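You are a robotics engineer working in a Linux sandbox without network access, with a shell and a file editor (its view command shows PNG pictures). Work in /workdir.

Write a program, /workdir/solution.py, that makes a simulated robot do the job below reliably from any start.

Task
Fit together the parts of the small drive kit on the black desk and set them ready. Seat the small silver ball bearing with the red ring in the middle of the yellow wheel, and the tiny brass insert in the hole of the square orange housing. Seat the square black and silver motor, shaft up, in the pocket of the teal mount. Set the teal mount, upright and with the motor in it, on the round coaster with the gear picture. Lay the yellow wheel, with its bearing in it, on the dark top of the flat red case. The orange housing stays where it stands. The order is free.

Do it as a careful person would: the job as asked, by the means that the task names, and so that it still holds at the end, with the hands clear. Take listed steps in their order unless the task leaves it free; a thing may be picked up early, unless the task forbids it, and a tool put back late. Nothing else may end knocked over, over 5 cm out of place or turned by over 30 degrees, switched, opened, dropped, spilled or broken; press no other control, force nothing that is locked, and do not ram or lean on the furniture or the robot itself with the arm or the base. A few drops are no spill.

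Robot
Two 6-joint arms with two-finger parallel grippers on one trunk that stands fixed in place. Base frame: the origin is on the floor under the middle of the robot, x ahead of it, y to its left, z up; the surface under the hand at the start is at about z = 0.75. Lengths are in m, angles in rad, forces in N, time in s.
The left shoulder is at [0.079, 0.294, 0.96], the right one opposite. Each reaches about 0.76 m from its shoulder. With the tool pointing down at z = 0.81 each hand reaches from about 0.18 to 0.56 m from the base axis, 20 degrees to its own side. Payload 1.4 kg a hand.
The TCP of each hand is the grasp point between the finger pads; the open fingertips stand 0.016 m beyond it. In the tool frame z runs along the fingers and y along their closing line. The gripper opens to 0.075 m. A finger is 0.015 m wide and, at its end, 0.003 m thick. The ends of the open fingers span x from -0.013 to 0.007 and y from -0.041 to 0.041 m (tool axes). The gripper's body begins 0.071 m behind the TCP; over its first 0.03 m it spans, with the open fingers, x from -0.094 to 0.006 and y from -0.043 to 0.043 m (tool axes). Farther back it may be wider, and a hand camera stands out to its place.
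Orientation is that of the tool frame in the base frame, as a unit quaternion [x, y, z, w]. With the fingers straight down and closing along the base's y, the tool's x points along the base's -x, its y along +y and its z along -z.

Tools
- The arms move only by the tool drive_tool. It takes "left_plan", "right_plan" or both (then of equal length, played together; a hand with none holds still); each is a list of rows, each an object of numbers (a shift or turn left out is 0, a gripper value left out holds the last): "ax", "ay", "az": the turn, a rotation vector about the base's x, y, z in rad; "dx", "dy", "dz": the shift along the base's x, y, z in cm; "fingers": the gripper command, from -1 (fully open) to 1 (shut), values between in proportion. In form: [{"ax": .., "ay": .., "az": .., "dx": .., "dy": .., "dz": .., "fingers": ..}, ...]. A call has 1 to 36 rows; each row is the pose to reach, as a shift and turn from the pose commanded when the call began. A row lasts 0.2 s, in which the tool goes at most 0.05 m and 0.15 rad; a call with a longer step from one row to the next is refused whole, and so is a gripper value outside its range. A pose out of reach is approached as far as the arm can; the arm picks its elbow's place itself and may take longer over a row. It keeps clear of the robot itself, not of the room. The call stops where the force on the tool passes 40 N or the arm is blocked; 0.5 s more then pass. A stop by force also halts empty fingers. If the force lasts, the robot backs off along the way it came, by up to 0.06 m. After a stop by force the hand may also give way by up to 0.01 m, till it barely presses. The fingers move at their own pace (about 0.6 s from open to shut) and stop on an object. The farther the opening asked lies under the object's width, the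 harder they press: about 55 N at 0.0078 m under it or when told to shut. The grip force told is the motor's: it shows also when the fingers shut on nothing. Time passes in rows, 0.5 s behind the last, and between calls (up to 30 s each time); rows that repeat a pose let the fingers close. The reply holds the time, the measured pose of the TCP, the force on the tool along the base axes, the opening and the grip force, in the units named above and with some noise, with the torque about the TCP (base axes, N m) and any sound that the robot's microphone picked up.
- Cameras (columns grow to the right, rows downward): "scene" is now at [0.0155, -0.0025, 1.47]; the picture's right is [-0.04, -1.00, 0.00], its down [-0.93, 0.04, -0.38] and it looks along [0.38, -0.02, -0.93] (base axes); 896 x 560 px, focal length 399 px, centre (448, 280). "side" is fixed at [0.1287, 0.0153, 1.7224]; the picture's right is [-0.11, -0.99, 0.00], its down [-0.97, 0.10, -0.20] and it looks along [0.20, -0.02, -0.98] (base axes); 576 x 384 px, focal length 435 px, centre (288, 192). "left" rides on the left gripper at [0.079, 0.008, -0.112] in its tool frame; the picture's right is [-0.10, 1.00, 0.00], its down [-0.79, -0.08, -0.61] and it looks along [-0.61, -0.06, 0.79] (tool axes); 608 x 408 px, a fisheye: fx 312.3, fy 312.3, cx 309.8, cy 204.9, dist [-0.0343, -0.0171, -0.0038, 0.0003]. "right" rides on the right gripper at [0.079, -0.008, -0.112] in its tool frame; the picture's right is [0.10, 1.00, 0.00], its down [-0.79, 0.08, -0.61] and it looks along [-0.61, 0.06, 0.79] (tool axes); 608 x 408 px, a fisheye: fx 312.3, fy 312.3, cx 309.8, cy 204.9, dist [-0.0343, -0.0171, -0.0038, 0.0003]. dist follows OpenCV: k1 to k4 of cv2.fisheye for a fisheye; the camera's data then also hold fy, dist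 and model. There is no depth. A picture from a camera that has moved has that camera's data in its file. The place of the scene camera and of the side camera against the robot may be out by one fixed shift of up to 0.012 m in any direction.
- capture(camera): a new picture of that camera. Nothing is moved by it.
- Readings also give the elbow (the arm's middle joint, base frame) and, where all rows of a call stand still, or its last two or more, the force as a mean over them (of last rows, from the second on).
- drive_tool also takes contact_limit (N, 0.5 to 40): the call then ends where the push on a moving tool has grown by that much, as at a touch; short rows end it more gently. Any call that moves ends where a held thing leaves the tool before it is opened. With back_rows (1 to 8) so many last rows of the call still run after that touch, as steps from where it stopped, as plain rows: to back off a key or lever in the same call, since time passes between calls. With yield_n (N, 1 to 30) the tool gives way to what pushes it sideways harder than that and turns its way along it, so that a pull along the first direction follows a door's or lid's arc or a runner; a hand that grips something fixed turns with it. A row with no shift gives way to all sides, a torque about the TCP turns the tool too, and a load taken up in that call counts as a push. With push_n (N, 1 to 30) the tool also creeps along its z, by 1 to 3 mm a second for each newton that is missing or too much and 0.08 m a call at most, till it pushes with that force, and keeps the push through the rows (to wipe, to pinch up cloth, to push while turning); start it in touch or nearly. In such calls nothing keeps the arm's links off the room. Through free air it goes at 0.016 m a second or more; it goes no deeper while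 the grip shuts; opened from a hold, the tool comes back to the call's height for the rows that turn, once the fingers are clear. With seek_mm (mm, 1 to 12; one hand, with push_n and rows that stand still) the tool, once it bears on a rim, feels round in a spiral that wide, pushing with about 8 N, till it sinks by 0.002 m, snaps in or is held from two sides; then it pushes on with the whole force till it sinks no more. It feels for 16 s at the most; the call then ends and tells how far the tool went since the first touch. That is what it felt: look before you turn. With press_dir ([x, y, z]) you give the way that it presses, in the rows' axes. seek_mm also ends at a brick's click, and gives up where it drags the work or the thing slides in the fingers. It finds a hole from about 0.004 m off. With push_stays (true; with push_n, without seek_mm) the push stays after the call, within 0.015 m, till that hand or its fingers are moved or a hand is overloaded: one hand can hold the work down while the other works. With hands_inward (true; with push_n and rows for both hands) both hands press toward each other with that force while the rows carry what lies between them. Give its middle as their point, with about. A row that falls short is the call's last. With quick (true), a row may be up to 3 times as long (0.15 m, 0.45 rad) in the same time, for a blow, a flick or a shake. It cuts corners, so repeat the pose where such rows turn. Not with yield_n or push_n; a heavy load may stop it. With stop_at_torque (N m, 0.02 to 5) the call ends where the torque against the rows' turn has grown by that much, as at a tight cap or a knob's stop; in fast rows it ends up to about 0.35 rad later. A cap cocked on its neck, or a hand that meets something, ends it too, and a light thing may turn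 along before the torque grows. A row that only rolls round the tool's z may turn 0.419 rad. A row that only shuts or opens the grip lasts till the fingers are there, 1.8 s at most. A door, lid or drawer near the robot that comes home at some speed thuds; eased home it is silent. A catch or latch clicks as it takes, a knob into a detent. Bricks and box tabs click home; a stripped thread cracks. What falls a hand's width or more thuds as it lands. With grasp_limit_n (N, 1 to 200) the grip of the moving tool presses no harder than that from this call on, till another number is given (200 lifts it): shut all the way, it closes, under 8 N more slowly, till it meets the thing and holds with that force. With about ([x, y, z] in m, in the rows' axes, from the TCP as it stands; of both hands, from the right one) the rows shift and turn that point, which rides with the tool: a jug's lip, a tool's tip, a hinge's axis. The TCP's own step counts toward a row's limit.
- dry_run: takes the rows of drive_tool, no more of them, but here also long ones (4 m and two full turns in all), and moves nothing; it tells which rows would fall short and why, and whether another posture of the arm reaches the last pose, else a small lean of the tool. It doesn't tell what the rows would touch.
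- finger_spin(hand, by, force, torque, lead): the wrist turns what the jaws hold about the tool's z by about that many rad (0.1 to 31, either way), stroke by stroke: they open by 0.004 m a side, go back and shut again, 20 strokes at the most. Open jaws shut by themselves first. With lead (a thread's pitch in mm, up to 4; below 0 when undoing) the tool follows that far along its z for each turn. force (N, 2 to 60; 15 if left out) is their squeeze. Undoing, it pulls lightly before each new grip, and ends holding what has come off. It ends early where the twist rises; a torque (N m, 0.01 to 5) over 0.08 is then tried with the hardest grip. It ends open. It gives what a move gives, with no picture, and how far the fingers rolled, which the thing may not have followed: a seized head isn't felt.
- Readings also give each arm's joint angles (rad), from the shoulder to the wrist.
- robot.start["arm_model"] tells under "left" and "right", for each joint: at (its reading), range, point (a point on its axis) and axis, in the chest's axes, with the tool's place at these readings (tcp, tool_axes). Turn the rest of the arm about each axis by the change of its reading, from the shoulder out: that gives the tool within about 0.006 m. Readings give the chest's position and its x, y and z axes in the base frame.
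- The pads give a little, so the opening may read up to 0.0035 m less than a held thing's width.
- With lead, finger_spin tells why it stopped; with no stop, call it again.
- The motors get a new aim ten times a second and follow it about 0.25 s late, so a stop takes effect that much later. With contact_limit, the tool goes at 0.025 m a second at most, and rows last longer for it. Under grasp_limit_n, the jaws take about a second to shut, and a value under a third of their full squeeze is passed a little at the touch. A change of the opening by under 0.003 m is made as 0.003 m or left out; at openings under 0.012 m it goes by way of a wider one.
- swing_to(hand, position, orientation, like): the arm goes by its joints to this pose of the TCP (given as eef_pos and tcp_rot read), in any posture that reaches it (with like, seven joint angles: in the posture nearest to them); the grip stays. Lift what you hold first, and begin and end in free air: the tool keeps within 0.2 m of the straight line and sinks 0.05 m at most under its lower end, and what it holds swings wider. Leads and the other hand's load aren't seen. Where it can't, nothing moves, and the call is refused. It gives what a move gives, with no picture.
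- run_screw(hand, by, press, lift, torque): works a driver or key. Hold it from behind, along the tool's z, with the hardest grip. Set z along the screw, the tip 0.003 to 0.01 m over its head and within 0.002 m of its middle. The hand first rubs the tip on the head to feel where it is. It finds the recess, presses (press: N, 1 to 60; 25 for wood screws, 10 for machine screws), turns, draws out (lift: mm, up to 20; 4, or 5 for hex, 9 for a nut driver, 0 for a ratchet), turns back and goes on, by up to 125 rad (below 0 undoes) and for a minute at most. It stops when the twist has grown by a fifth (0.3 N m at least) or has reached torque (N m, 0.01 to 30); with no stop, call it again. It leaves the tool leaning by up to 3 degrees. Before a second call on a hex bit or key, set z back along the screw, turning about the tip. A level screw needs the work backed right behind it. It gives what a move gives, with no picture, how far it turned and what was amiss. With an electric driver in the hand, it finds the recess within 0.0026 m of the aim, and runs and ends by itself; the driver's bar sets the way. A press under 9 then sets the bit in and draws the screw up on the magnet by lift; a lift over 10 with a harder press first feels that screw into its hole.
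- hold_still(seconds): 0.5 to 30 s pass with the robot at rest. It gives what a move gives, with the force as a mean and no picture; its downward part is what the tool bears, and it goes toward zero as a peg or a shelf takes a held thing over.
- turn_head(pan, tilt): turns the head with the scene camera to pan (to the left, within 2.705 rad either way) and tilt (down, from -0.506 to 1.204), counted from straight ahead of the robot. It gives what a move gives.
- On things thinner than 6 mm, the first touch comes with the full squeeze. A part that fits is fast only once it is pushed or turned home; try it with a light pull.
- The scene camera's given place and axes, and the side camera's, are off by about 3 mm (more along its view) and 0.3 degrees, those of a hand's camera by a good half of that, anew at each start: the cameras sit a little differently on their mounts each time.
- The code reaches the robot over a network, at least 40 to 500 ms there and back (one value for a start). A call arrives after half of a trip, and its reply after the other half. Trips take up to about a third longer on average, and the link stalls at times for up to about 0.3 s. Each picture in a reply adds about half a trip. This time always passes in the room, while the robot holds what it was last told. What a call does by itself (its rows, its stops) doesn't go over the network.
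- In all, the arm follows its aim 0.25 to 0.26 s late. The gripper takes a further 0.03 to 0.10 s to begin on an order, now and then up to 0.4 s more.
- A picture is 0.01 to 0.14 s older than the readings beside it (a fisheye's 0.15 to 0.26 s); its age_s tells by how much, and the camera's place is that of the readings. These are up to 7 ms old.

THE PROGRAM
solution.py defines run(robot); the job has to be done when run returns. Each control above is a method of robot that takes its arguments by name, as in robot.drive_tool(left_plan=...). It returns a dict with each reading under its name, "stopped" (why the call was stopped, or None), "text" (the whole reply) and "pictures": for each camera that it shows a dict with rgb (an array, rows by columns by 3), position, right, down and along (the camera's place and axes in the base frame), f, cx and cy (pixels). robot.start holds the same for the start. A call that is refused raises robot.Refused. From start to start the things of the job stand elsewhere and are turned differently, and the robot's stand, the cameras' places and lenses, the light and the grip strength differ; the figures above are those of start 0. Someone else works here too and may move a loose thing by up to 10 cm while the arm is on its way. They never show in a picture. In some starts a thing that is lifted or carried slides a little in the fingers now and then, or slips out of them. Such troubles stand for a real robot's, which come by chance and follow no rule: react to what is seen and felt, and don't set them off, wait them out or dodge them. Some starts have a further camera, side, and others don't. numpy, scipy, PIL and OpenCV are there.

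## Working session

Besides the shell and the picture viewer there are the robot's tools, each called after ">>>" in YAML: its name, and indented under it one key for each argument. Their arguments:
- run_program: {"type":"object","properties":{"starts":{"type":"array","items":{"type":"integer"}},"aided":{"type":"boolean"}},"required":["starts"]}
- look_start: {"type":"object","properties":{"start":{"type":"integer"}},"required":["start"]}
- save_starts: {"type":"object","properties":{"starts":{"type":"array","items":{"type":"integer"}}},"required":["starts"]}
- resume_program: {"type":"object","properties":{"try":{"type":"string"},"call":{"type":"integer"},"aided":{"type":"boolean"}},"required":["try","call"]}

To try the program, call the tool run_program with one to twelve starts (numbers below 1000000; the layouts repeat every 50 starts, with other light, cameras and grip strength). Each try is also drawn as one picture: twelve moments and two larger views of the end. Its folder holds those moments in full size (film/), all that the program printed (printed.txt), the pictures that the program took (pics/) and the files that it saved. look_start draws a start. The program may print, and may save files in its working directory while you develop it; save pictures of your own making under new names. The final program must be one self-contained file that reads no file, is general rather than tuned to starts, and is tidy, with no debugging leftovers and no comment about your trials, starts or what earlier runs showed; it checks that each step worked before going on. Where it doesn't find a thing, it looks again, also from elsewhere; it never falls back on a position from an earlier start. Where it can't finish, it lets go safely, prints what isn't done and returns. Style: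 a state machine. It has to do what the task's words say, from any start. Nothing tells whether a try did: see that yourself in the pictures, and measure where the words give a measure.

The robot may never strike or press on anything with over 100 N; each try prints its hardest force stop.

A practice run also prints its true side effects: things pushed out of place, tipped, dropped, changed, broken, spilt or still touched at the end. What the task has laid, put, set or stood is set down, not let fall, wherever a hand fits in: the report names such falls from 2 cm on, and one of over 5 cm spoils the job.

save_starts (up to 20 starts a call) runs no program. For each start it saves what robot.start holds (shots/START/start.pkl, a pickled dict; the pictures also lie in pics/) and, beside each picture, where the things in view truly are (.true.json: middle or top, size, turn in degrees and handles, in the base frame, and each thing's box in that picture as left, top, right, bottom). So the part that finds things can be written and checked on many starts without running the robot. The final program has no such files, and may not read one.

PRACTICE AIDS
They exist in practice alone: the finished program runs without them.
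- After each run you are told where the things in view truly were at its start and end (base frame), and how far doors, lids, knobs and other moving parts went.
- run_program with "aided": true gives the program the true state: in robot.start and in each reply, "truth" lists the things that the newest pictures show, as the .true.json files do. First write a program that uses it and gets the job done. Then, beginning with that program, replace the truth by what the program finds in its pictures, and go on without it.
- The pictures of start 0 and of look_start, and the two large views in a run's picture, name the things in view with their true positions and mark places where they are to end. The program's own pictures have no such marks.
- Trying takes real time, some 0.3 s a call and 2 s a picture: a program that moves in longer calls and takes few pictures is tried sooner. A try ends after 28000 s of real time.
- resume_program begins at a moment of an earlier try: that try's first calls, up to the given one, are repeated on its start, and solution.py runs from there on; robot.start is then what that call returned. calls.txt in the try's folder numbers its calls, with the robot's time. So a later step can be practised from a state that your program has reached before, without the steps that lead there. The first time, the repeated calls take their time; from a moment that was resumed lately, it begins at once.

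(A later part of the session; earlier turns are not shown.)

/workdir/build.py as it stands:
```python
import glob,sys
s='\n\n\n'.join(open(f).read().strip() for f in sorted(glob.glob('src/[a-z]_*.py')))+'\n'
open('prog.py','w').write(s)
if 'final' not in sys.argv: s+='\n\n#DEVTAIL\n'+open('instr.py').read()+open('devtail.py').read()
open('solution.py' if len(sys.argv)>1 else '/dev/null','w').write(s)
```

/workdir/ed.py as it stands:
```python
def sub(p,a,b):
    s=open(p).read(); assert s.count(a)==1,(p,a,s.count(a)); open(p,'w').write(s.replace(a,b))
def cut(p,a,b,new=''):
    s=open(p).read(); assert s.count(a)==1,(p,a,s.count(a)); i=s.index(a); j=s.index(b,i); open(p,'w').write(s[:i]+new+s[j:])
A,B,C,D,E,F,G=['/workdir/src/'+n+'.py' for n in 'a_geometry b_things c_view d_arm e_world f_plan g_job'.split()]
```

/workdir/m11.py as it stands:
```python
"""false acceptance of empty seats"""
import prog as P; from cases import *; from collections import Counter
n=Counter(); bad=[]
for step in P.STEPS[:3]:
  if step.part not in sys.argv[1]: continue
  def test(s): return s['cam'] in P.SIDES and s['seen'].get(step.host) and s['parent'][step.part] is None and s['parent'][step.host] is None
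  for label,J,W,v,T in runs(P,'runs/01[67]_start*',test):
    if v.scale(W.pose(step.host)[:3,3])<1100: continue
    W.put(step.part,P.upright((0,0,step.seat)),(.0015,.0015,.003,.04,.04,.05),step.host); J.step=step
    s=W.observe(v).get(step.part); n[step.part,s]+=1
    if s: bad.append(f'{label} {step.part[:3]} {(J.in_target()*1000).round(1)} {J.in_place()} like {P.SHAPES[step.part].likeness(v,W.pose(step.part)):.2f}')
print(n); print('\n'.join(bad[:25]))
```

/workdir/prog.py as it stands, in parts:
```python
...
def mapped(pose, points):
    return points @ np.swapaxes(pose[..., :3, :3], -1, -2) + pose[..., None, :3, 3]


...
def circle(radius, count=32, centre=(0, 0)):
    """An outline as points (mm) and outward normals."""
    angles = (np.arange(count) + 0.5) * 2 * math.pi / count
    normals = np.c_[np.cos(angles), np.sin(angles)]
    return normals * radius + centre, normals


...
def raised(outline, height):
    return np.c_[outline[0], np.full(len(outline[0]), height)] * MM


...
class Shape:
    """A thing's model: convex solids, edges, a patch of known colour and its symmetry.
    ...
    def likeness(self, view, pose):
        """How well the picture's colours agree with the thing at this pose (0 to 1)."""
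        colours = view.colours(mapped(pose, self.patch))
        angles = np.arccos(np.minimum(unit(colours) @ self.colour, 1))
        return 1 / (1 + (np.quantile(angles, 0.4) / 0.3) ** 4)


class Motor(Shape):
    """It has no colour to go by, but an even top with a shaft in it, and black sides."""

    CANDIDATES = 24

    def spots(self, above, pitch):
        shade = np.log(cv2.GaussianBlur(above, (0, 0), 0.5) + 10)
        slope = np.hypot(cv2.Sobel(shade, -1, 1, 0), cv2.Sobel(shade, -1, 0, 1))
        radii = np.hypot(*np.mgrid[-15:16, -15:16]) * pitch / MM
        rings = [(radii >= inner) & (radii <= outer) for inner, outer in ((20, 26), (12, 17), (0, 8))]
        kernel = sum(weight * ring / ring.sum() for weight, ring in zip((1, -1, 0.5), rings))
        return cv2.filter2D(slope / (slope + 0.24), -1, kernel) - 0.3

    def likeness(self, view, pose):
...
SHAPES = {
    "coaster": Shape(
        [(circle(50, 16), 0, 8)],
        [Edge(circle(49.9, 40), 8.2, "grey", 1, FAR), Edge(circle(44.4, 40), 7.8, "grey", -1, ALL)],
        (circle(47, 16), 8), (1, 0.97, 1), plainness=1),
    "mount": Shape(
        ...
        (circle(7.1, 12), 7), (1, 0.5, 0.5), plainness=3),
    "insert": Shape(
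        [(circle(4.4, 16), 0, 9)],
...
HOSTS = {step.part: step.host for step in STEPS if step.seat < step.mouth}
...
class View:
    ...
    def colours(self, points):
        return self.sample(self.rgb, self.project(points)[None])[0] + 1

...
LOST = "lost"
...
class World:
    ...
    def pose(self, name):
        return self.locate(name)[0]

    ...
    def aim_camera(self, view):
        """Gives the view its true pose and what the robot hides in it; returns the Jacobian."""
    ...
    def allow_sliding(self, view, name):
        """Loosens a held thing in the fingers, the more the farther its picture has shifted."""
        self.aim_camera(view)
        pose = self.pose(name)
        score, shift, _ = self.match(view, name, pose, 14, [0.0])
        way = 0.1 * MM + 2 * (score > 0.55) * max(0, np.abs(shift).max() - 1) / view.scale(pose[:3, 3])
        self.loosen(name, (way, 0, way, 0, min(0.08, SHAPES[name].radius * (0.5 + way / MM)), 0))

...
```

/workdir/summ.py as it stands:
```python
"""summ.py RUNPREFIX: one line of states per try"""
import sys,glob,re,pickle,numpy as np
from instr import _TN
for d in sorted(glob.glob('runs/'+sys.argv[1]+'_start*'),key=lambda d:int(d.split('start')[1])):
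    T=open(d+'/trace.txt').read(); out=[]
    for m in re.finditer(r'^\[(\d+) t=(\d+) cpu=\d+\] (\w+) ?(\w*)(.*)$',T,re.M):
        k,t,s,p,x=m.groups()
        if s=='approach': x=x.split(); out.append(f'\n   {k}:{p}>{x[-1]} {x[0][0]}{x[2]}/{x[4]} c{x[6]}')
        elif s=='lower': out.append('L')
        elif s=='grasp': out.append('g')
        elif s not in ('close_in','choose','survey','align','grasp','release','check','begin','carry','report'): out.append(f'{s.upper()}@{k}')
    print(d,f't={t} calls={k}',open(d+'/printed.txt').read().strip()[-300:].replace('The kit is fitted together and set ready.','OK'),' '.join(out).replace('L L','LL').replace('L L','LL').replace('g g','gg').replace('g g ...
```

```bash
cd /workdir && export OMP_NUM_THREADS=1 OPENBLAS_NUM_THREADS=1 && python - <<'E'
from ed import *
sub(B,'''        return 1 / (1 + (np.quantile(angles, 0.4) / 0.3) ** 4)

''','''        return 1 / (1 + (np.quantile(angles, 0.4) / 0.3) ** 4)

    def fills(self, view, pose):
        """Whether the thing is in its seat, which has much the same outline when it is empty."""
        return self.likeness(view, pose) > 0.1


class Insert(Shape):
    """Its brass is yellower than the housing round it; the empty hole is not."""

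    def fills(self, view, pose):
        own, around = (view.colours(mapped(pose, points)) + 5 for points in (self.patch, raised(circle(8.5, 16), 3.5)))
        return np.median(own[:, 1] / own[:, 0]) > 1.05 * np.median(around[:, 1] / around[:, 0])

''')
sub(B,'"insert": Shape(','"insert": Insert(')
sub(E,'''        self.aim_camera(view)
        return {name: name in seen for name''','''        self.aim_camera(view)
        seen = [name for name in seen
                if self.parent[name] != HOSTS.get(name, LOST) or SHAPES[name].fills(view, self.pose(name))]
        return {name: name in seen for name''')
E
python build.py dev && timeout 500 python m11.py insert,motor,bearing
```

```text
Counter({('bearing', False): 175, ('motor', None): 128, ('motor', False): 113, ('bearing', None): 44, ('insert', False): 36, ('insert', None): 7, ('motor', True): 5, ('insert', True): 1})
017.22:13l ins [-1.6  0.  28.9] False like 0.35
017.22:43l mot [ 0.8 -0.7  8.4] False like 0.98
017.22:45l mot [0.2 0.1 8.8] False like 0.53
017.22:50l mot [0.1 0.2 4.6] True like 0.90
017.22:52l mot [0.4 0.2 4.9] True like 0.83
017.22:54l mot [-0.8  0.3  9. ] False like 0.67
```

```bash
cd /workdir && export OMP_NUM_THREADS=1 OPENBLAS_NUM_THREADS=1 && cat pic.py && timeout 100 python pic.py 017_start22:13,43,50,52
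```

```text
"""pic.py RUN:k,k.. RUN:k ... [cols]: raw pictures from logs"""
import sys; from replay import *; from z import *
ims=[]; cols=3
for a in sys.argv[1:]:
    if ':' not in a: cols=int(a); continue
    d,ks=a.split(':'); F=Fake('runs/'+d)
    for k in map(int,ks.split(',')):
        for c,p in F.un(F.log[k][2])['pictures'].items():
            im=np.ascontiguousarray(p['rgb'][...,::-1])
            if c=='scene': im=im[90:90+340,200:200+506]
            im=cv2.resize(im,(608,408)); cv2.putText(im,f'{d[-8:]} {k}',(4,18),0,.6,(255,255,255),1); ims.append(im)
grid(ims,min(cols,len(ims)),'v/a.png')
```

View /workdir/v/a.png

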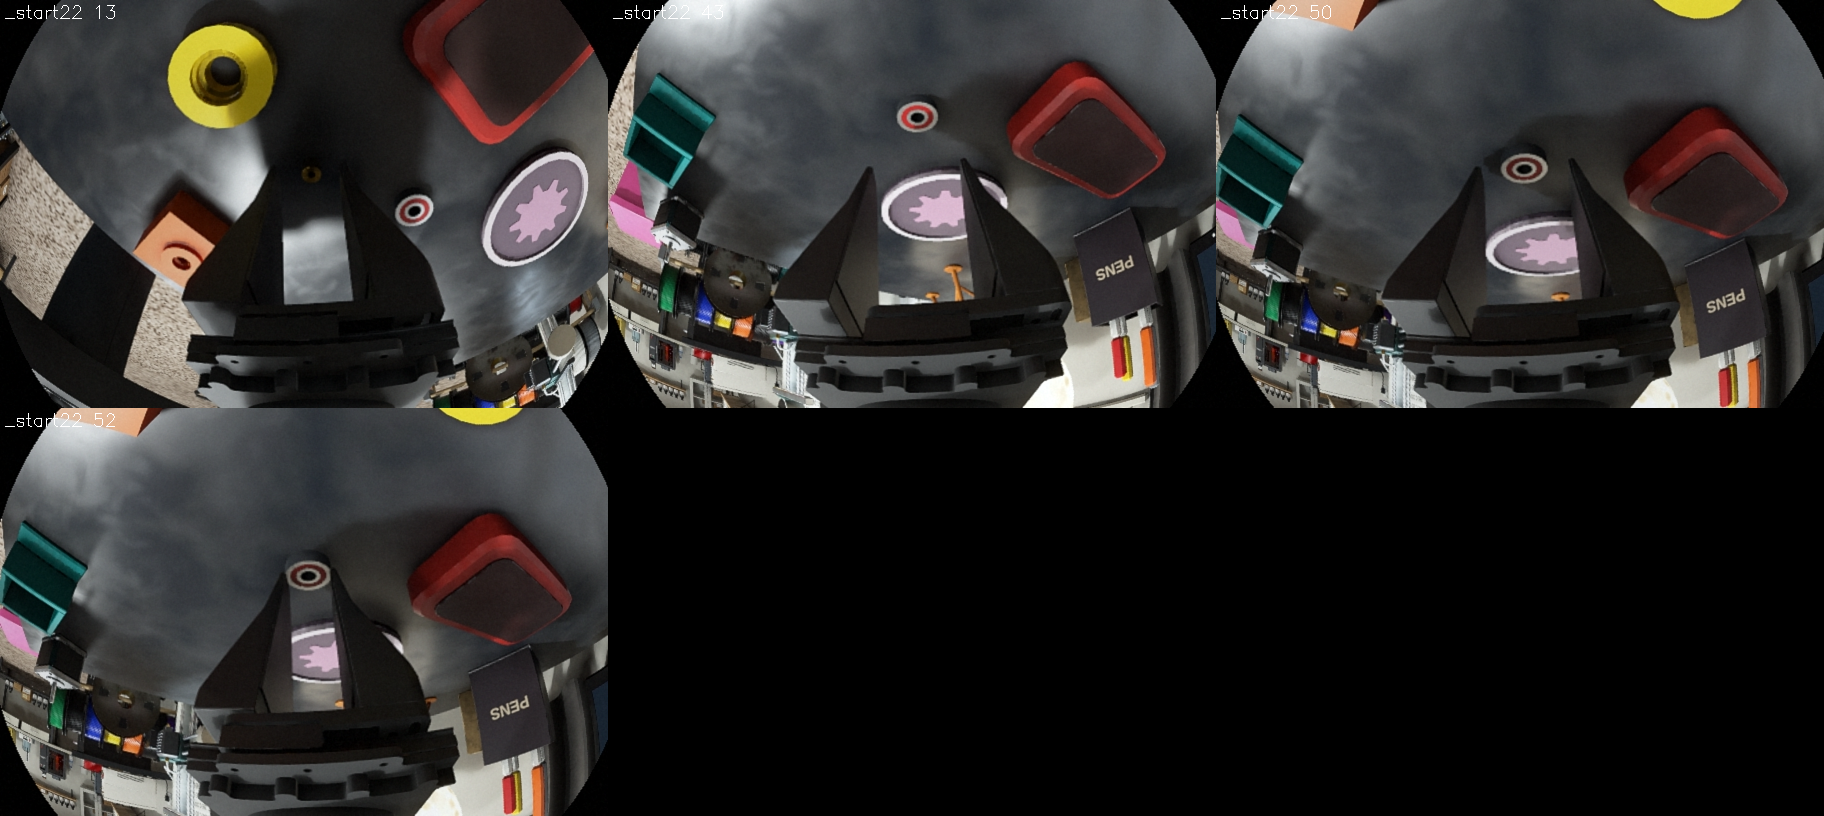

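>>> run_program:
  starts: [13,15,18,20,21,24,25,26]
  aided: true

```text
start 13: the program ran to its end; ended at 342 s after 182 calls; force stops 0; side effects: none; picture: runs/018_start13/film.png
truly, at the start (base frame, m): ball bearing middle [0.325, 0.197, 0.753], turned 15.0 degrees; idler wheel middle [0.37, 0.127, 0.758], turned 138.0 degrees; threaded insert middle [0.451, 0.17, 0.754], turned 180.0 degrees; sensor housing middle [0.275, 0.125, 0.762], turned -27.0 degrees; stepper motor middle [0.272, -0.175, 0.78], turned 122.0 degrees; motor mount middle [0.274, 0.009, 0.762], turned 115.0 degrees; coaster middle [0.433, 0.011, 0.754], turned 58.0 degrees; memory card case middle [0.537, 0.193, 0.76], turned 172.0 degrees; mouse mat middle [0.432, 0.47, 0.751], turned -48.0 degrees; computer mouse middle [0.47, 0.51, 0.771], turned -40.0 degrees; moon lamp middle [0.685, -0.085, 0.893], turned -60.0 degrees; marker pen middle [0.678, 0.127, 0.845], turned 0.0 degrees; marker pen middle [0.678, 0.093, 0.835], turned 0.0 degrees
truly, at the end (base frame, m): ball bearing middle [0.541, 0.196, 0.786], turned 45.0 degrees; idler wheel middle [0.541, 0.195, 0.778], turned -177.0 degrees; threaded insert middle [0.274, 0.125, 0.774], turned 119.0 degrees; sensor housing middle [0.275, 0.125, 0.762], turned -27.0 degrees; stepper motor middle [0.435, 0.013, 0.793], turned 90.0 degrees; motor mount middle [0.434, 0.012, 0.77], turned 90.0 degrees; coaster middle [0.433, 0.011, 0.754], turned 58.0 degrees; memory card case middle [0.537, 0.195, 0.76], turned 171.0 degrees; mouse mat middle [0.432, 0.47, 0.751], turned -48.0 degrees; computer mouse middle [0.47, 0.51, 0.771], turned -40.0 degrees; small printer print head middle [0.51, -0.455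, 0.778], slid to 0.0 (shut -0.135, open 0.005); small printer arm middle [0.531, -0.46, 0.777], slid to -0.0003 (shut -0.112, open 0.08); round sign middle [0.45, -0.385, 0.626], turned -90.0 degrees; keyboard enter key middle [0.242, 0.758, 0.772], slid to -0.0 (shut 0.0, open 0.002); wide monitor power button middle [0.597, 0.621, 0.924], slid to -0.0 (shut 0.0, open 0.002); small printer bed middle [0.454, -0.385, 0.619], slid to -0.0 (shut -0.01, open 0.12)
truly, parts that move: keyboard enter key slides from 0 (shut) to 2 (open) mm: -0 at the start, -0 to -0 on the way, -0 at the end; wide monitor power button slides from 0 (shut) to 2 (open) mm: -0 at the start, -0 to -0 on the way, -0 at the end; keyboard escape key slides from 0 (shut) to 2 (open) mm: -0 at the start, -0 to -0 on the way, -0 at the end; small printer print head slides from -135 (shut) to 5 (open) mm: 0 at the start, 0 to 0 on the way, 0 at the end; small printer arm slides from -112 (shut) to 80 (open) mm: -0.3 at the start, -0.3 to -0.3 on the way, -0.3 at the end; small printer bed slides from -10 (shut) to 120 (open) mm: -0 at the start, -0 to -0 on the way, -0 at the end; upright monitor power button slides from 0 (shut) to 2 (open) mm: -0 at the start, -0 to -0 on the way, -0 at the end; small printer start button slides from 0 (shut) to 2 (open) mm: -0 at the start, -0 to -0 on the way, -0 at the end
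The kit is fitted together and set ready.

start 15: the program ran to its end; ended at 292 s after 201 calls; force stops 0; side effects: none; picture: runs/018_start15/film.png
truly, at the start (base frame, m): ball bearing middle [0.486, 0.02, 0.753], turned -160.0 degrees; idler wheel middle [0.405, 0.08, 0.758], turned -109.0 degrees; threaded insert middle [0.508, 0.131, 0.754], turned 22.0 degrees; sensor housing middle [0.392, -0.014, 0.762], turned 73.0 degrees; stepper motor middle [0.485, -0.089, 0.78], turned -154.0 degrees; motor mount middle [0.474, -0.216, 0.762], turned 65.0 degrees; coaster middle [0.6, -0.07, 0.754], turned 0.0 degrees; memory card case middle [0.643, 0.081, 0.76], turned -8.0 degrees; mouse mat middle [0.532, 0.37, 0.751], turned -48.0 degrees; computer mouse middle [0.57, 0.41, 0.771], turned -40.0 degrees
truly, at the end (base frame, m): ball bearing middle [0.647, 0.081, 0.786], turned -40.0 degrees; idler wheel middle [0.647, 0.081, 0.778], turned -78.0 degrees; threaded insert middle [0.391, -0.015, 0.774], turned 37.0 degrees; sensor housing middle [0.392, -0.014, 0.762], turned 73.0 degrees; stepper motor middle [0.602, -0.069, 0.793], turned -151.0 degrees; motor mount middle [0.602, -0.07, 0.77], turned 29.0 degrees; coaster middle [0.6, -0.07, 0.754], turned 0.0 degrees; memory card case middle [0.643, 0.081, 0.76], turned -8.0 degrees; keyboard enter key middle [0.342, 0.658, 0.772], slid to -0.0 (shut 0.0, open 0.002); keyboard escape key middle [0.368, 0.688, 0.772], slid to -0.0 (shut 0.0, open 0.002); mouse mat middle [0.532, 0.37, 0.751], turned -48.0 degrees; keyboard middle [0.272, 0.71, 0.762], turned -41.0 degrees; keyboard space key middle [0.2, 0.719, 0.772], slid to -0.0 (shut 0.0, open 0.002); computer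 mouse middle [0.57, 0.41, 0.771], turned -40.0 degrees; small printer print head middle [0.61, -0.555, 0.778], slid to 0.0 (shut -0.135, open 0.005); keyboard shift key middle [0.133, 0.778, 0.772], slid to -0.0 (shut 0.0, open 0.002)
truly, parts that move: keyboard enter key slides from 0 (shut) to 2 (open) mm: -0 at the start, -0 to -0 on the way, -0 at the end; keyboard escape key slides from 0 (shut) to 2 (open) mm: -0 at the start, -0 to -0 on the way, -0 at the end; keyboard space key slides from 0 (shut) to 2 (open) mm: -0 at the start, -0 to -0 on the way, -0 at the end; keyboard shift key slides from 0 (shut) to 2 (open) mm: -0 at the start, -0 to -0 on the way, -0 at the end; small printer print head slides from -135 (shut) to 5 (open) mm: 0 at the start, 0 to 0 on the way, 0 at the end; upright monitor power button slides from 0 (shut) to 2 (open) mm: -0 at the start, -0 to -0 on the way, -0 at the end; moon lamp power button slides from 0 (shut) to 2 (open) mm: -0 at the start, -0 to -0 on the way, -0 at the end; small printer bed slides from -10 (shut) to 120 (open) mm: -0 at the start, -0 to -0 on the way, -0 at the end
The kit is fitted together and set ready.

start 18: the program ran to its end; ended at 309 s after 201 calls; force stops 0; side effects: none; picture: runs/018_start18/film.png
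truly, at the start (base frame, m): ball bearing middle [0.535, 0.143, 0.753], turned -76.0 degrees; idler wheel middle [0.449, 0.169, 0.758], turned -72.0 degrees; sensor housing middle [0.413, 0.083, 0.762], turned -121.0 degrees; stepper motor middle [0.484, -0.177, 0.78], turned -24.0 degrees; motor mount middle [0.395, -0.02, 0.762], turned 177.0 degrees; coaster middle [0.521, -0.027, 0.754], turned -109.0 degrees; memory card case middle [0.63, 0.12, 0.76], turned 0.0 degrees; mouse mat middle [0.532, 0.42, 0.751], turned -48.0 degrees
truly, at the end (base frame, m): ball bearing middle [0.632, 0.12, 0.786], turned -76.0 degrees; idler wheel middle [0.631, 0.121, 0.778], turned -69.0 degrees; threaded insert middle [0.416, 0.08, 0.774], turned -78.0 degrees; sensor housing middle [0.415, 0.081, 0.762], turned -121.0 degrees; stepper motor middle [0.523, -0.026, 0.793], turned 31.0 degrees; motor mount middle [0.525, -0.027, 0.77], turned -150.0 degrees; coaster middle [0.521, -0.027, 0.754], turned -109.0 degrees; memory card case middle [0.63, 0.12, 0.76], turned 0.0 degrees; mouse mat middle [0.532, 0.42, 0.751], turned -48.0 degrees; keyboard enter key middle [0.342, 0.708, 0.772], slid to -0.0 (shut 0.0, open 0.002); computer mouse middle [0.57, 0.46, 0.771], turned -40.0 degrees; keyboard escape key middle [0.368, 0.738, 0.772], slid to -0.0 (shut 0.0, open 0.002); keyboard middle [0.272, 0.76, 0.762], turned -41.0 degrees; small printer print head middle [0.61, -0.505, 0.778], slid to 0.0 (shut -0.135, open 0.005); small printer arm middle [0.631, -0.51, 0.777], slid to -0.0003 (shut -0.112, open 0.08)
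truly, parts that move: keyboard enter key slides from 0 (shut) to 2 (open) mm: -0 at the start, -0 to -0 on the way, -0 at the end; keyboard escape key slides from 0 (shut) to 2 (open) mm: -0 at the start, -0 to -0 on the way, -0 at the end; keyboard space key slides from 0 (shut) to 2 (open) mm: -0 at the start, -0 to -0 on the way, -0 at the end; small printer print head slides from -135 (shut) to 5 (open) mm: 0 at the start, 0 to 0 on the way, 0 at the end; small printer arm slides from -112 (shut) to 80 (open) mm: -0.3 at the start, -0.3 to -0.3 on the way, -0.3 at the end; moon lamp power button slides from 0 (shut) to 2 (open) mm: -0 at the start, -0 to -0 on the way, -0 at the end; upright monitor power button slides from 0 (shut) to 2 (open) mm: -0 at the start, -0 to -0 on the way, -0 at the end; small printer bed slides from -10 (shut) to 120 (open) mm: -0 at the start, -0 to -0 on the way, -0 at the end
The kit is fitted together and set ready.

start 20: the program ran to its end; ended at 291 s after 207 calls; force stops 0; side effects: none; picture: runs/018_start20/film.png
truly, at the start (base frame, m): ball bearing middle [0.557, 0.108, 0.753], turned -84.0 degrees; idler wheel middle [0.442, 0.203, 0.758], turned -83.0 degrees; threaded insert middle [0.486, 0.045, 0.754], turned 165.0 degrees; sensor housing middle [0.367, 0.126, 0.762], turned -166.0 degrees; stepper motor middle [0.486, -0.068, 0.78], turned 50.0 degrees; motor mount middle [0.387, -0.046, 0.762], turned 126.0 degrees; coaster middle [0.6, 0.03, 0.754], turned 0.0 degrees; memory card case middle [0.57, 0.197, 0.76], turned 177.0 degrees; mouse mat middle [0.532, 0.47, 0.751], turned -48.0 degrees; computer mouse middle [0.57, 0.51, 0.771], turned -40.0 degrees
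truly, at the end (base frame, m): ball bearing middle [0.57, 0.198, 0.786], turned 48.0 degrees; idler wheel middle [0.571, 0.198, 0.778], turned 157.0 degrees; threaded insert middle [0.366, 0.126, 0.774], turned 75.0 degrees; sensor housing middle [0.367, 0.126, 0.762], turned -166.0 degrees; stepper motor middle [0.601, 0.031, 0.793], turned 165.0 degrees; motor mount middle [0.602, 0.031, 0.77], turned 165.0 degrees; coaster middle [0.6, 0.03, 0.754], turned 0.0 degrees; memory card case middle [0.57, 0.197, 0.76], turned 177.0 degrees; mouse mat middle [0.532, 0.47, 0.751], turned -48.0 degrees; computer mouse middle [0.57, 0.51, 0.771], turned -40.0 degrees; keyboard enter key middle [0.342, 0.758, 0.772], slid to -0.0 (shut 0.0, open 0.002); small printer print head middle [0.61, -0.455, 0.778], slid to 0.0 (shut -0.135, open 0.005); keyboard escape key middle [0.368, 0.788, 0.772], slid to -0.0 (shut 0.0, open 0.002); small printer arm middle [0.631, -0.46, 0.777], slid to -0.0003 (shut -0.112, open 0.08)
truly, parts that move: keyboard enter key slides from 0 (shut) to 2 (open) mm: -0 at the start, -0 to -0 on the way, -0 at the end; keyboard escape key slides from 0 (shut) to 2 (open) mm: -0 at the start, -0 to -0 on the way, -0 at the end; small printer print head slides from -135 (shut) to 5 (open) mm: 0 at the start, 0 to 0 on the way, 0 at the end; small printer arm slides from -112 (shut) to 80 (open) mm: -0.3 at the start, -0.3 to -0.3 on the way, -0.3 at the end; moon lamp power button slides from 0 (shut) to 2 (open) mm: -0 at the start, -0 to -0 on the way, -0 at the end; upright monitor power button slides from 0 (shut) to 2 (open) mm: -0 at the start, -0 to -0 on the way, -0 at the end; small printer bed slides from -10 (shut) to 120 (open) mm: -0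 at the start, -0 to -0 on the way, -0 at the end
The kit is fitted together and set ready.

start 21: the program ran to its end; ended at 271 s after 195 calls; force stops 0; side effects: none; picture: runs/018_start21/film.png
truly, at the start (base frame, m): ball bearing middle [0.571, 0.138, 0.753], turned -71.0 degrees; idler wheel middle [0.366, 0.09, 0.758], turned 42.0 degrees; threaded insert middle [0.43, 0.137, 0.754], turned 128.0 degrees; sensor housing middle [0.42, -0.007, 0.762], turned 70.0 degrees; stepper motor middle [0.46, -0.106, 0.78], turned -155.0 degrees; motor mount middle [0.328, -0.084, 0.762], turned -109.0 degrees; coaster middle [0.55, -0.07, 0.754], turned 0.0 degrees; memory card case middle [0.573, 0.061, 0.76], turned -167.0 degrees; keyboard enter key middle [0.292, 0.658, 0.772], slid to -0.0 (shut 0.0, open 0.002); keyboard escape key middle [0.318, 0.688, 0.772], slid to -0.0 (shut 0.0, open 0.002); keyboard middle [0.222, 0.71, 0.762], turned -41.0 degrees; mouse mat middle [0.482, 0.37, 0.751], turned -48.0 degrees; computer mouse middle [0.52, 0.41, 0.771], turned -40.0 degrees; keyboard space key middle [0.15, 0.719, 0.772], slid to -0.0 (shut 0.0, open 0.002); wide monitor power button middle [0.647, 0.521, 0.924], slid to -0.0 (shut 0.0, open 0.002); keyboard shift key middle [0.083, 0.778, 0.772], slid to -0.0 (shut 0.0, open 0.002)
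truly, at the end (base frame, m): ball bearing middle [0.576, 0.06, 0.786], turned -57.0 degrees; idler wheel middle [0.576, 0.06, 0.778], turned 86.0 degrees; threaded insert middle [0.421, -0.009, 0.774], turned 69.0 degrees; sensor housing middle [0.42, -0.008, 0.762], turned 70.0 degrees; stepper motor middle [0.552, -0.071, 0.793], turned 179.0 degrees; motor mount middle [0.552, -0.07, 0.77], turned 179.0 degrees; coaster middle [0.55, -0.07, 0.754], turned 0.0 degrees; memory card case middle [0.573, 0.061, 0.76], turned -167.0 degrees; keyboard enter key middle [0.292, 0.658, 0.772], slid to -0.0 (shut 0.0, open 0.002); mouse mat middle [0.482, 0.37, 0.751], turned -48.0 degrees; computer mouse middle [0.52, 0.41, 0.771], turned -40.0 degrees; keyboard escape key middle [0.318, 0.688, 0.772], slid to -0.0 (shut 0.0, open 0.002); keyboard middle [0.222, 0.71, 0.762], turned -41.0 degrees; small printer print head middle [0.56, -0.555, 0.778], slid to 0.0 (shut -0.135, open 0.005); wide monitor power button middle [0.647, 0.521, 0.924], slid to -0.0 (shut 0.0, open 0.002); small printer arm middle [0.581, -0.56, 0.777], slid to -0.0003 (shut -0.112, open 0.08)
truly, parts that move: keyboard enter key slides from 0 (shut) to 2 (open) mm: -0 at the start, -0 to -0 on the way, -0 at the end; keyboard escape key slides from 0 (shut) to 2 (open) mm: -0 at the start, -0 to -0 on the way, -0 at the end; keyboard space key slides from 0 (shut) to 2 (open) mm: -0 at the start, -0 to -0 on the way, -0 at the end; wide monitor power button slides from 0 (shut) to 2 (open) mm: -0 at the start, -0 to -0 on the way, -0 at the end; keyboard shift key slides from 0 (shut) to 2 (open) mm: -0 at the start, -0 to -0 on the way, -0 at the end; small printer print head slides from -135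 (shut) to 5 (open) mm: 0 at the start, 0 to 0 on the way, 0 at the end; upright monitor power button slides from 0 (shut) to 2 (open) mm: -0 at the start, -0 to -0 on the way, -0 at the end; moon lamp power button slides from 0 (shut) to 2 (open) mm: -0 at the start, -0 to -0 on the way, -0 at the end
The kit is fitted together and set ready.

start 24: the program ran to its end; ended at 316 s after 172 calls; force stops 0; side effects: none; picture: runs/018_start24/film.png
truly, at the start (base frame, m): ball bearing middle [0.476, 0.062, 0.753], turned 163.0 degrees; idler wheel middle [0.417, 0.094, 0.758], turned -126.0 degrees; threaded insert middle [0.429, -0.045, 0.754], turned 103.0 degrees; sensor housing middle [0.371, 0.0, 0.762], turned -29.0 degrees; stepper motor middle [0.385, -0.27, 0.78], turned -49.0 degrees; motor mount middle [0.446, -0.118, 0.762], turned -154.0 degrees; coaster middle [0.57, -0.051, 0.754], turned 93.0 degrees; memory card case middle [0.621, 0.082, 0.76], turned -20.0 degrees
truly, at the end (base frame, m): ball bearing middle [0.623, 0.083, 0.786], turned -90.0 degrees; idler wheel middle [0.623, 0.082, 0.778], turned -95.0 degrees; threaded insert middle [0.371, 0.0, 0.774], turned 118.0 degrees; sensor housing middle [0.372, -0.001, 0.762], turned -29.0 degrees; stepper motor middle [0.57, -0.05, 0.793], turned -60.0 degrees; motor mount middle [0.571, -0.05, 0.77], turned -150.0 degrees; coaster middle [0.57, -0.051, 0.754], turned 93.0 degrees; memory card case middle [0.621, 0.082, 0.76], turned -20.0 degrees; keyboard enter key middle [0.342, 0.658, 0.772], slid to -0.0 (shut 0.0, open 0.002); keyboard escape key middle [0.368, 0.688, 0.772], slid to -0.0 (shut 0.0, open 0.002); keyboard space key middle [0.2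, 0.719, 0.772], slid to -0.0 (shut 0.0, open 0.002); keyboard middle [0.272, 0.71, 0.762], turned -41.0 degrees; mouse mat middle [0.532, 0.37, 0.751], turned -48.0 degrees; computer mouse middle [0.57, 0.41, 0.771], turned -40.0 degrees; keyboard shift key middle [0.133, 0.778, 0.772], slid to -0.0 (shut 0.0, open 0.002); small printer print head middle [0.61, -0.555, 0.778], slid to 0.0 (shut -0.135, open 0.005)
truly, parts that move: keyboard enter key slides from 0 (shut) to 2 (open) mm: -0 at the start, -0 to -0 on the way, -0 at the end; keyboard escape key slides from 0 (shut) to 2 (open) mm: -0 at the start, -0 to -0 on the way, -0 at the end; keyboard space key slides from 0 (shut) to 2 (open) mm: -0 at the start, -0 to -0 on the way, -0 at the end; small printer print head slides from -135 (shut) to 5 (open) mm: 0 at the start, 0 to 0 on the way, 0 at the end; moon lamp power button slides from 0 (shut) to 2 (open) mm: -0 at the start, -0 to -0 on the way, -0 at the end; upright monitor power button slides from 0 (shut) to 2 (open) mm: -0 at the start, -0 to -0 on the way, -0 at the end; keyboard shift key slides from 0 (shut) to 2 (open) mm: -0 at the start, -0 to -0 on the way, -0 at the end; small printer bed slides from -10 (shut) to 120 (open) mm: -0 at the start, -0 to -0 on the way, -0 at the end
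The kit is fitted together and set ready.

start 25: the program ran to its end; ended at 255 s after 189 calls; force stops 0; side effects: none; picture: runs/018_start25/film.png
truly, at the start (base frame, m): ball bearing middle [0.498, 0.22, 0.753], turned 28.0 degrees; idler wheel middle [0.385, 0.17, 0.758], turned -130.0 degrees; threaded insert middle [0.48, 0.131, 0.754], turned 143.0 degrees; sensor housing middle [0.439, 0.029, 0.762], turned 133.0 degrees; stepper motor middle [0.422, -0.127, 0.78], turned -50.0 degrees; motor mount middle [0.339, -0.034, 0.762], turned -170.0 degrees; coaster middle [0.55, 0.03, 0.754], turned 0.0 degrees; memory card case middle [0.593, 0.176, 0.76], turned 127.0 degrees; mouse mat middle [0.482, 0.47, 0.751], turned -48.0 degrees; computer mouse middle [0.52, 0.51, 0.771], turned -40.0 degrees; moon lamp power button middle [0.688, -0.112, 0.806], slid to -0.0 (shut 0.0, open 0.002); moon lamp middle [0.735, -0.085, 0.893], turned -60.0 degrees; marker pen middle [0.728, 0.127, 0.845], turned 0.0 degrees; marker pen middle [0.728, 0.093, 0.835], turned 0.0 degrees
truly, at the end (base frame, m): ball bearing middle [0.597, 0.176, 0.786], turned 59.0 degrees; idler wheel middle [0.598, 0.175, 0.778], turned -84.0 degrees; threaded insert middle [0.439, 0.029, 0.774], turned 99.0 degrees; sensor housing middle [0.439, 0.029, 0.762], turned 133.0 degrees; stepper motor middle [0.556, 0.03, 0.793], turned -121.0 degrees; motor mount middle [0.554, 0.029, 0.77], turned 150.0 degrees; coaster middle [0.55, 0.03, 0.754], turned 0.0 degrees; memory card case middle [0.593, 0.176, 0.76], turned 127.0 degrees; mouse mat middle [0.482, 0.47, 0.751], turned -48.0 degrees; computer mouse middle [0.52, 0.51, 0.771], turned -40.0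 degrees; small printer print head middle [0.56, -0.455, 0.778], slid to 0.0 (shut -0.135, open 0.005); small printer arm middle [0.581, -0.46, 0.777], slid to -0.0003 (shut -0.112, open 0.08); keyboard enter key middle [0.292, 0.758, 0.772], slid to -0.0 (shut 0.0, open 0.002); keyboard escape key middle [0.318, 0.788, 0.772], slid to -0.0 (shut 0.0, open 0.002); round sign middle [0.5, -0.385, 0.626], turned -90.0 degrees; small printer start button middle [0.46, -0.498, 0.604], slid to -0.0 (shut 0.0, open 0.002)
truly, parts that move: moon lamp power button slides from 0 (shut) to 2 (open) mm: -0 at the start, -0 to -0 on the way, -0 at the end; keyboard enter key slides from 0 (shut) to 2 (open) mm: -0 at the start, -0 to -0 on the way, -0 at the end; keyboard escape key slides from 0 (shut) to 2 (open) mm: -0 at the start, -0 to -0 on the way, -0 at the end; wide monitor power button slides from 0 (shut) to 2 (open) mm: -0 at the start, -0 to -0 on the way, -0 at the end; small printer print head slides from -135 (shut) to 5 (open) mm: 0 at the start, 0 to 0 on the way, 0 at the end; small printer arm slides from -112 (shut) to 80 (open) mm: -0.3 at the start, -0.3 to -0.3 on the way, -0.3 at the end; small printer start button slides from 0 (shut) to 2 (open) mm: -0 at the start, -0 to -0 on the way, -0 at the end; upright monitor power button slides from 0 (shut) to 2 (open) mm: -0 at the start, -0 to -0 on the way, -0 at the end
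The kit is fitted together and set ready.

start 26: the program ran to its end; ended at 301 s after 189 calls; force stops 0; side effects: none; picture: runs/018_start26/film.png
truly, at the start (base frame, m): ball bearing middle [0.517, 0.182, 0.753], turned 4.0 degrees; idler wheel middle [0.397, 0.179, 0.758], turned -172.0 degrees; sensor housing middle [0.389, 0.093, 0.762], turned -118.0 degrees; stepper motor middle [0.513, -0.051, 0.78], turned -169.0 degrees; motor mount middle [0.398, -0.056, 0.762], turned -60.0 degrees; coaster middle [0.6, -0.02, 0.754], turned 0.0 degrees; memory card case middle [0.618, 0.101, 0.76], turned 167.0 degrees; keyboard enter key middle [0.342, 0.708, 0.772], slid to -0.0 (shut 0.0, open 0.002); keyboard escape key middle [0.368, 0.738, 0.772], slid to -0.0 (shut 0.0, open 0.002); keyboard space key middle [0.2, 0.769, 0.772], slid to -0.0 (shut 0.0, open 0.002); keyboard middle [0.272, 0.76, 0.762], turned -41.0 degrees; mouse mat middle [0.532, 0.42, 0.751], turned -48.0 degrees; computer mouse middle [0.57, 0.46, 0.771], turned -40.0 degrees; keyboard shift key middle [0.133, 0.828, 0.772], slid to -0.0 (shut 0.0, open 0.002)
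truly, at the end (base frame, m): ball bearing middle [0.624, 0.101, 0.786], turned 49.0 degrees; idler wheel middle [0.623, 0.1, 0.778], turned -172.0 degrees; threaded insert middle [0.391, 0.091, 0.774], turned 53.0 degrees; sensor housing middle [0.39, 0.092, 0.762], turned -118.0 degrees; stepper motor middle [0.6, -0.018, 0.793], turned 150.0 degrees; motor mount middle [0.6, -0.018, 0.77], turned -30.0 degrees; coaster middle [0.6, -0.02, 0.754], turned 0.0 degrees; memory card case middle [0.618, 0.101, 0.76], turned 167.0 degrees; mouse mat middle [0.532, 0.42, 0.751], turned -48.0 degrees; keyboard enter key middle [0.342, 0.708, 0.772], slid to -0.0 (shut 0.0, open 0.002); computer mouse middle [0.57, 0.46, 0.771], turned -40.0 degrees; keyboard escape key middle [0.368, 0.738, 0.772], slid to -0.0 (shut 0.0, open 0.002); keyboard middle [0.272, 0.76, 0.762], turned -41.0 degrees; keyboard space key middle [0.2, 0.769, 0.772], slid to -0.0 (shut 0.0, open 0.002); small printer print head middle [0.61, -0.505, 0.778], slid to 0.0 (shut -0.135, open 0.005); small printer arm middle [0.631, -0.51, 0.777], slid to -0.0003 (shut -0.112, open 0.08)
truly, parts that move: keyboard enter key slides from 0 (shut) to 2 (open) mm: -0 at the start, -0 to -0 on the way, -0 at the end; keyboard escape key slides from 0 (shut) to 2 (open) mm: -0 at the start, -0 to -0 on the way, -0 at the end; keyboard space key slides from 0 (shut) to 2 (open) mm: -0 at the start, -0 to -0 on the way, -0 at the end; keyboard shift key slides from 0 (shut) to 2 (open) mm: -0 at the start, -0 to -0 on the way, -0 at the end; small printer print head slides from -135 (shut) to 5 (open) mm: 0 at the start, 0 to 0 on the way, 0 at the end; small printer arm slides from -112 (shut) to 80 (open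) mm: -0.3 at the start, -0.3 to -0.3 on the way, -0.3 at the end; upright monitor power button slides from 0 (shut) to 2 (open) mm: -0 at the start, -0 to -0 on the way, -0 at the end; moon lamp power button slides from 0 (shut) to 2 (open) mm: -0 at the start, -0 to -0 on the way, -0 at the end
The kit is fitted together and set ready.
```

```bash
cd /workdir && rm -rf src_018 && cp -r src src_018 && timeout 100 python summ.py 018
```

```text
runs/018_start13 t=341 calls=182 OK 
   4:insert>housing l0/15 c0.68 g L 
   39:bearing>wheel l0/-30 c0.17 SEEK@44 
   50:bearing>wheel l0/-15 c0.17 g L 
   83:motor>mount r0/32 c0.21 g L 
   120:wheel>case l34/-45 c0.76 g L 
   150:mount>coaster l0/295 c0.29 g L
runs/018_start15 t=292 calls=201 OK 
   4:insert>housing l0/-75 c0.23 g L 
   51:bearing>wheel l0/-120 c0.29 ggg L 
   101:motor>mount r0/296 c0.32 g L 
   139:wheel>case l38/-45 c0.84 g L 
   172:mount>coaster r30/65 c0.84 g L
runs/018_start18 t=309 calls=201 OK 
   4:insert>housing l38/0 c0.99 gg L 
   48:bearing>wheel l8/0 c0.35 SEEK@56 
   62:bearing>wheel l0/-15 c0.17 g L 
   96:motor>mount r0/335 c0.25 g L 
   135:wheel>case l34/0 c0.76 g L 
   168:mount>coaster r20/-3 c0.63 g L
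runs/018_start20 t=291 calls=207 OK 
   4:insert>housing l0/60 c0.26 g L 
   38:bearing>wheel l-10/90 c0.53 gg LLL 
   102:motor>mount r0/320 c0.32 g L 
   141:wheel>case l-10/0 c0.50 g L 
   175:mount>coaster l38/306 c0.92 g L
runs/018_start21 t=271 calls=195 OK 
   4:insert>housing l0/-30 c0.19 g LL 
   57:bearing>wheel l30/0 c0.71 g L 
   93:motor>mount r0/26 c0.22 g L 
   130:wheel>case l34/-45 c0.77 g L 
   162:mount>coaster r25/72 c0.71 g L
runs/018_start24 t=315 calls=172 OK 
   4:insert>housing r0/30 c0.15 g L 
   38:bearing>wheel l0/-105 c0.24 g L 
   75:motor>mount r0/42 c0.22 g L 
   112:wheel>case l38/-45 c0.83 g L 
   143:mount>coaster r25/27 c0.76 g L
runs/018_start25 t=254 calls=189 OK 
   4:insert>housing l0/-30 c0.19 g LL 
   44:bearing>wheel l0/-15 c0.17 g LL 
   90:motor>mount r0/39 c0.22 g L 
   128:wheel>case l34/-45 c0.76 g L 
   160:mount>coaster l25/10 c0.75 g L
runs/018_start26 t=300 calls=189 OK 
   4:insert>housing l25/-15 c0.68 g L 
   43:bearing>wheel l0/-60 c0.19 g L 
   83:motor>mount r0/281 c0.42 SEEK@85 
   90:motor>mount r0/99 c0.28 g L 
   128:wheel>case l34/0 c0.76 g L 
   158:mount>coaster l38/300 c0.93 g L
```

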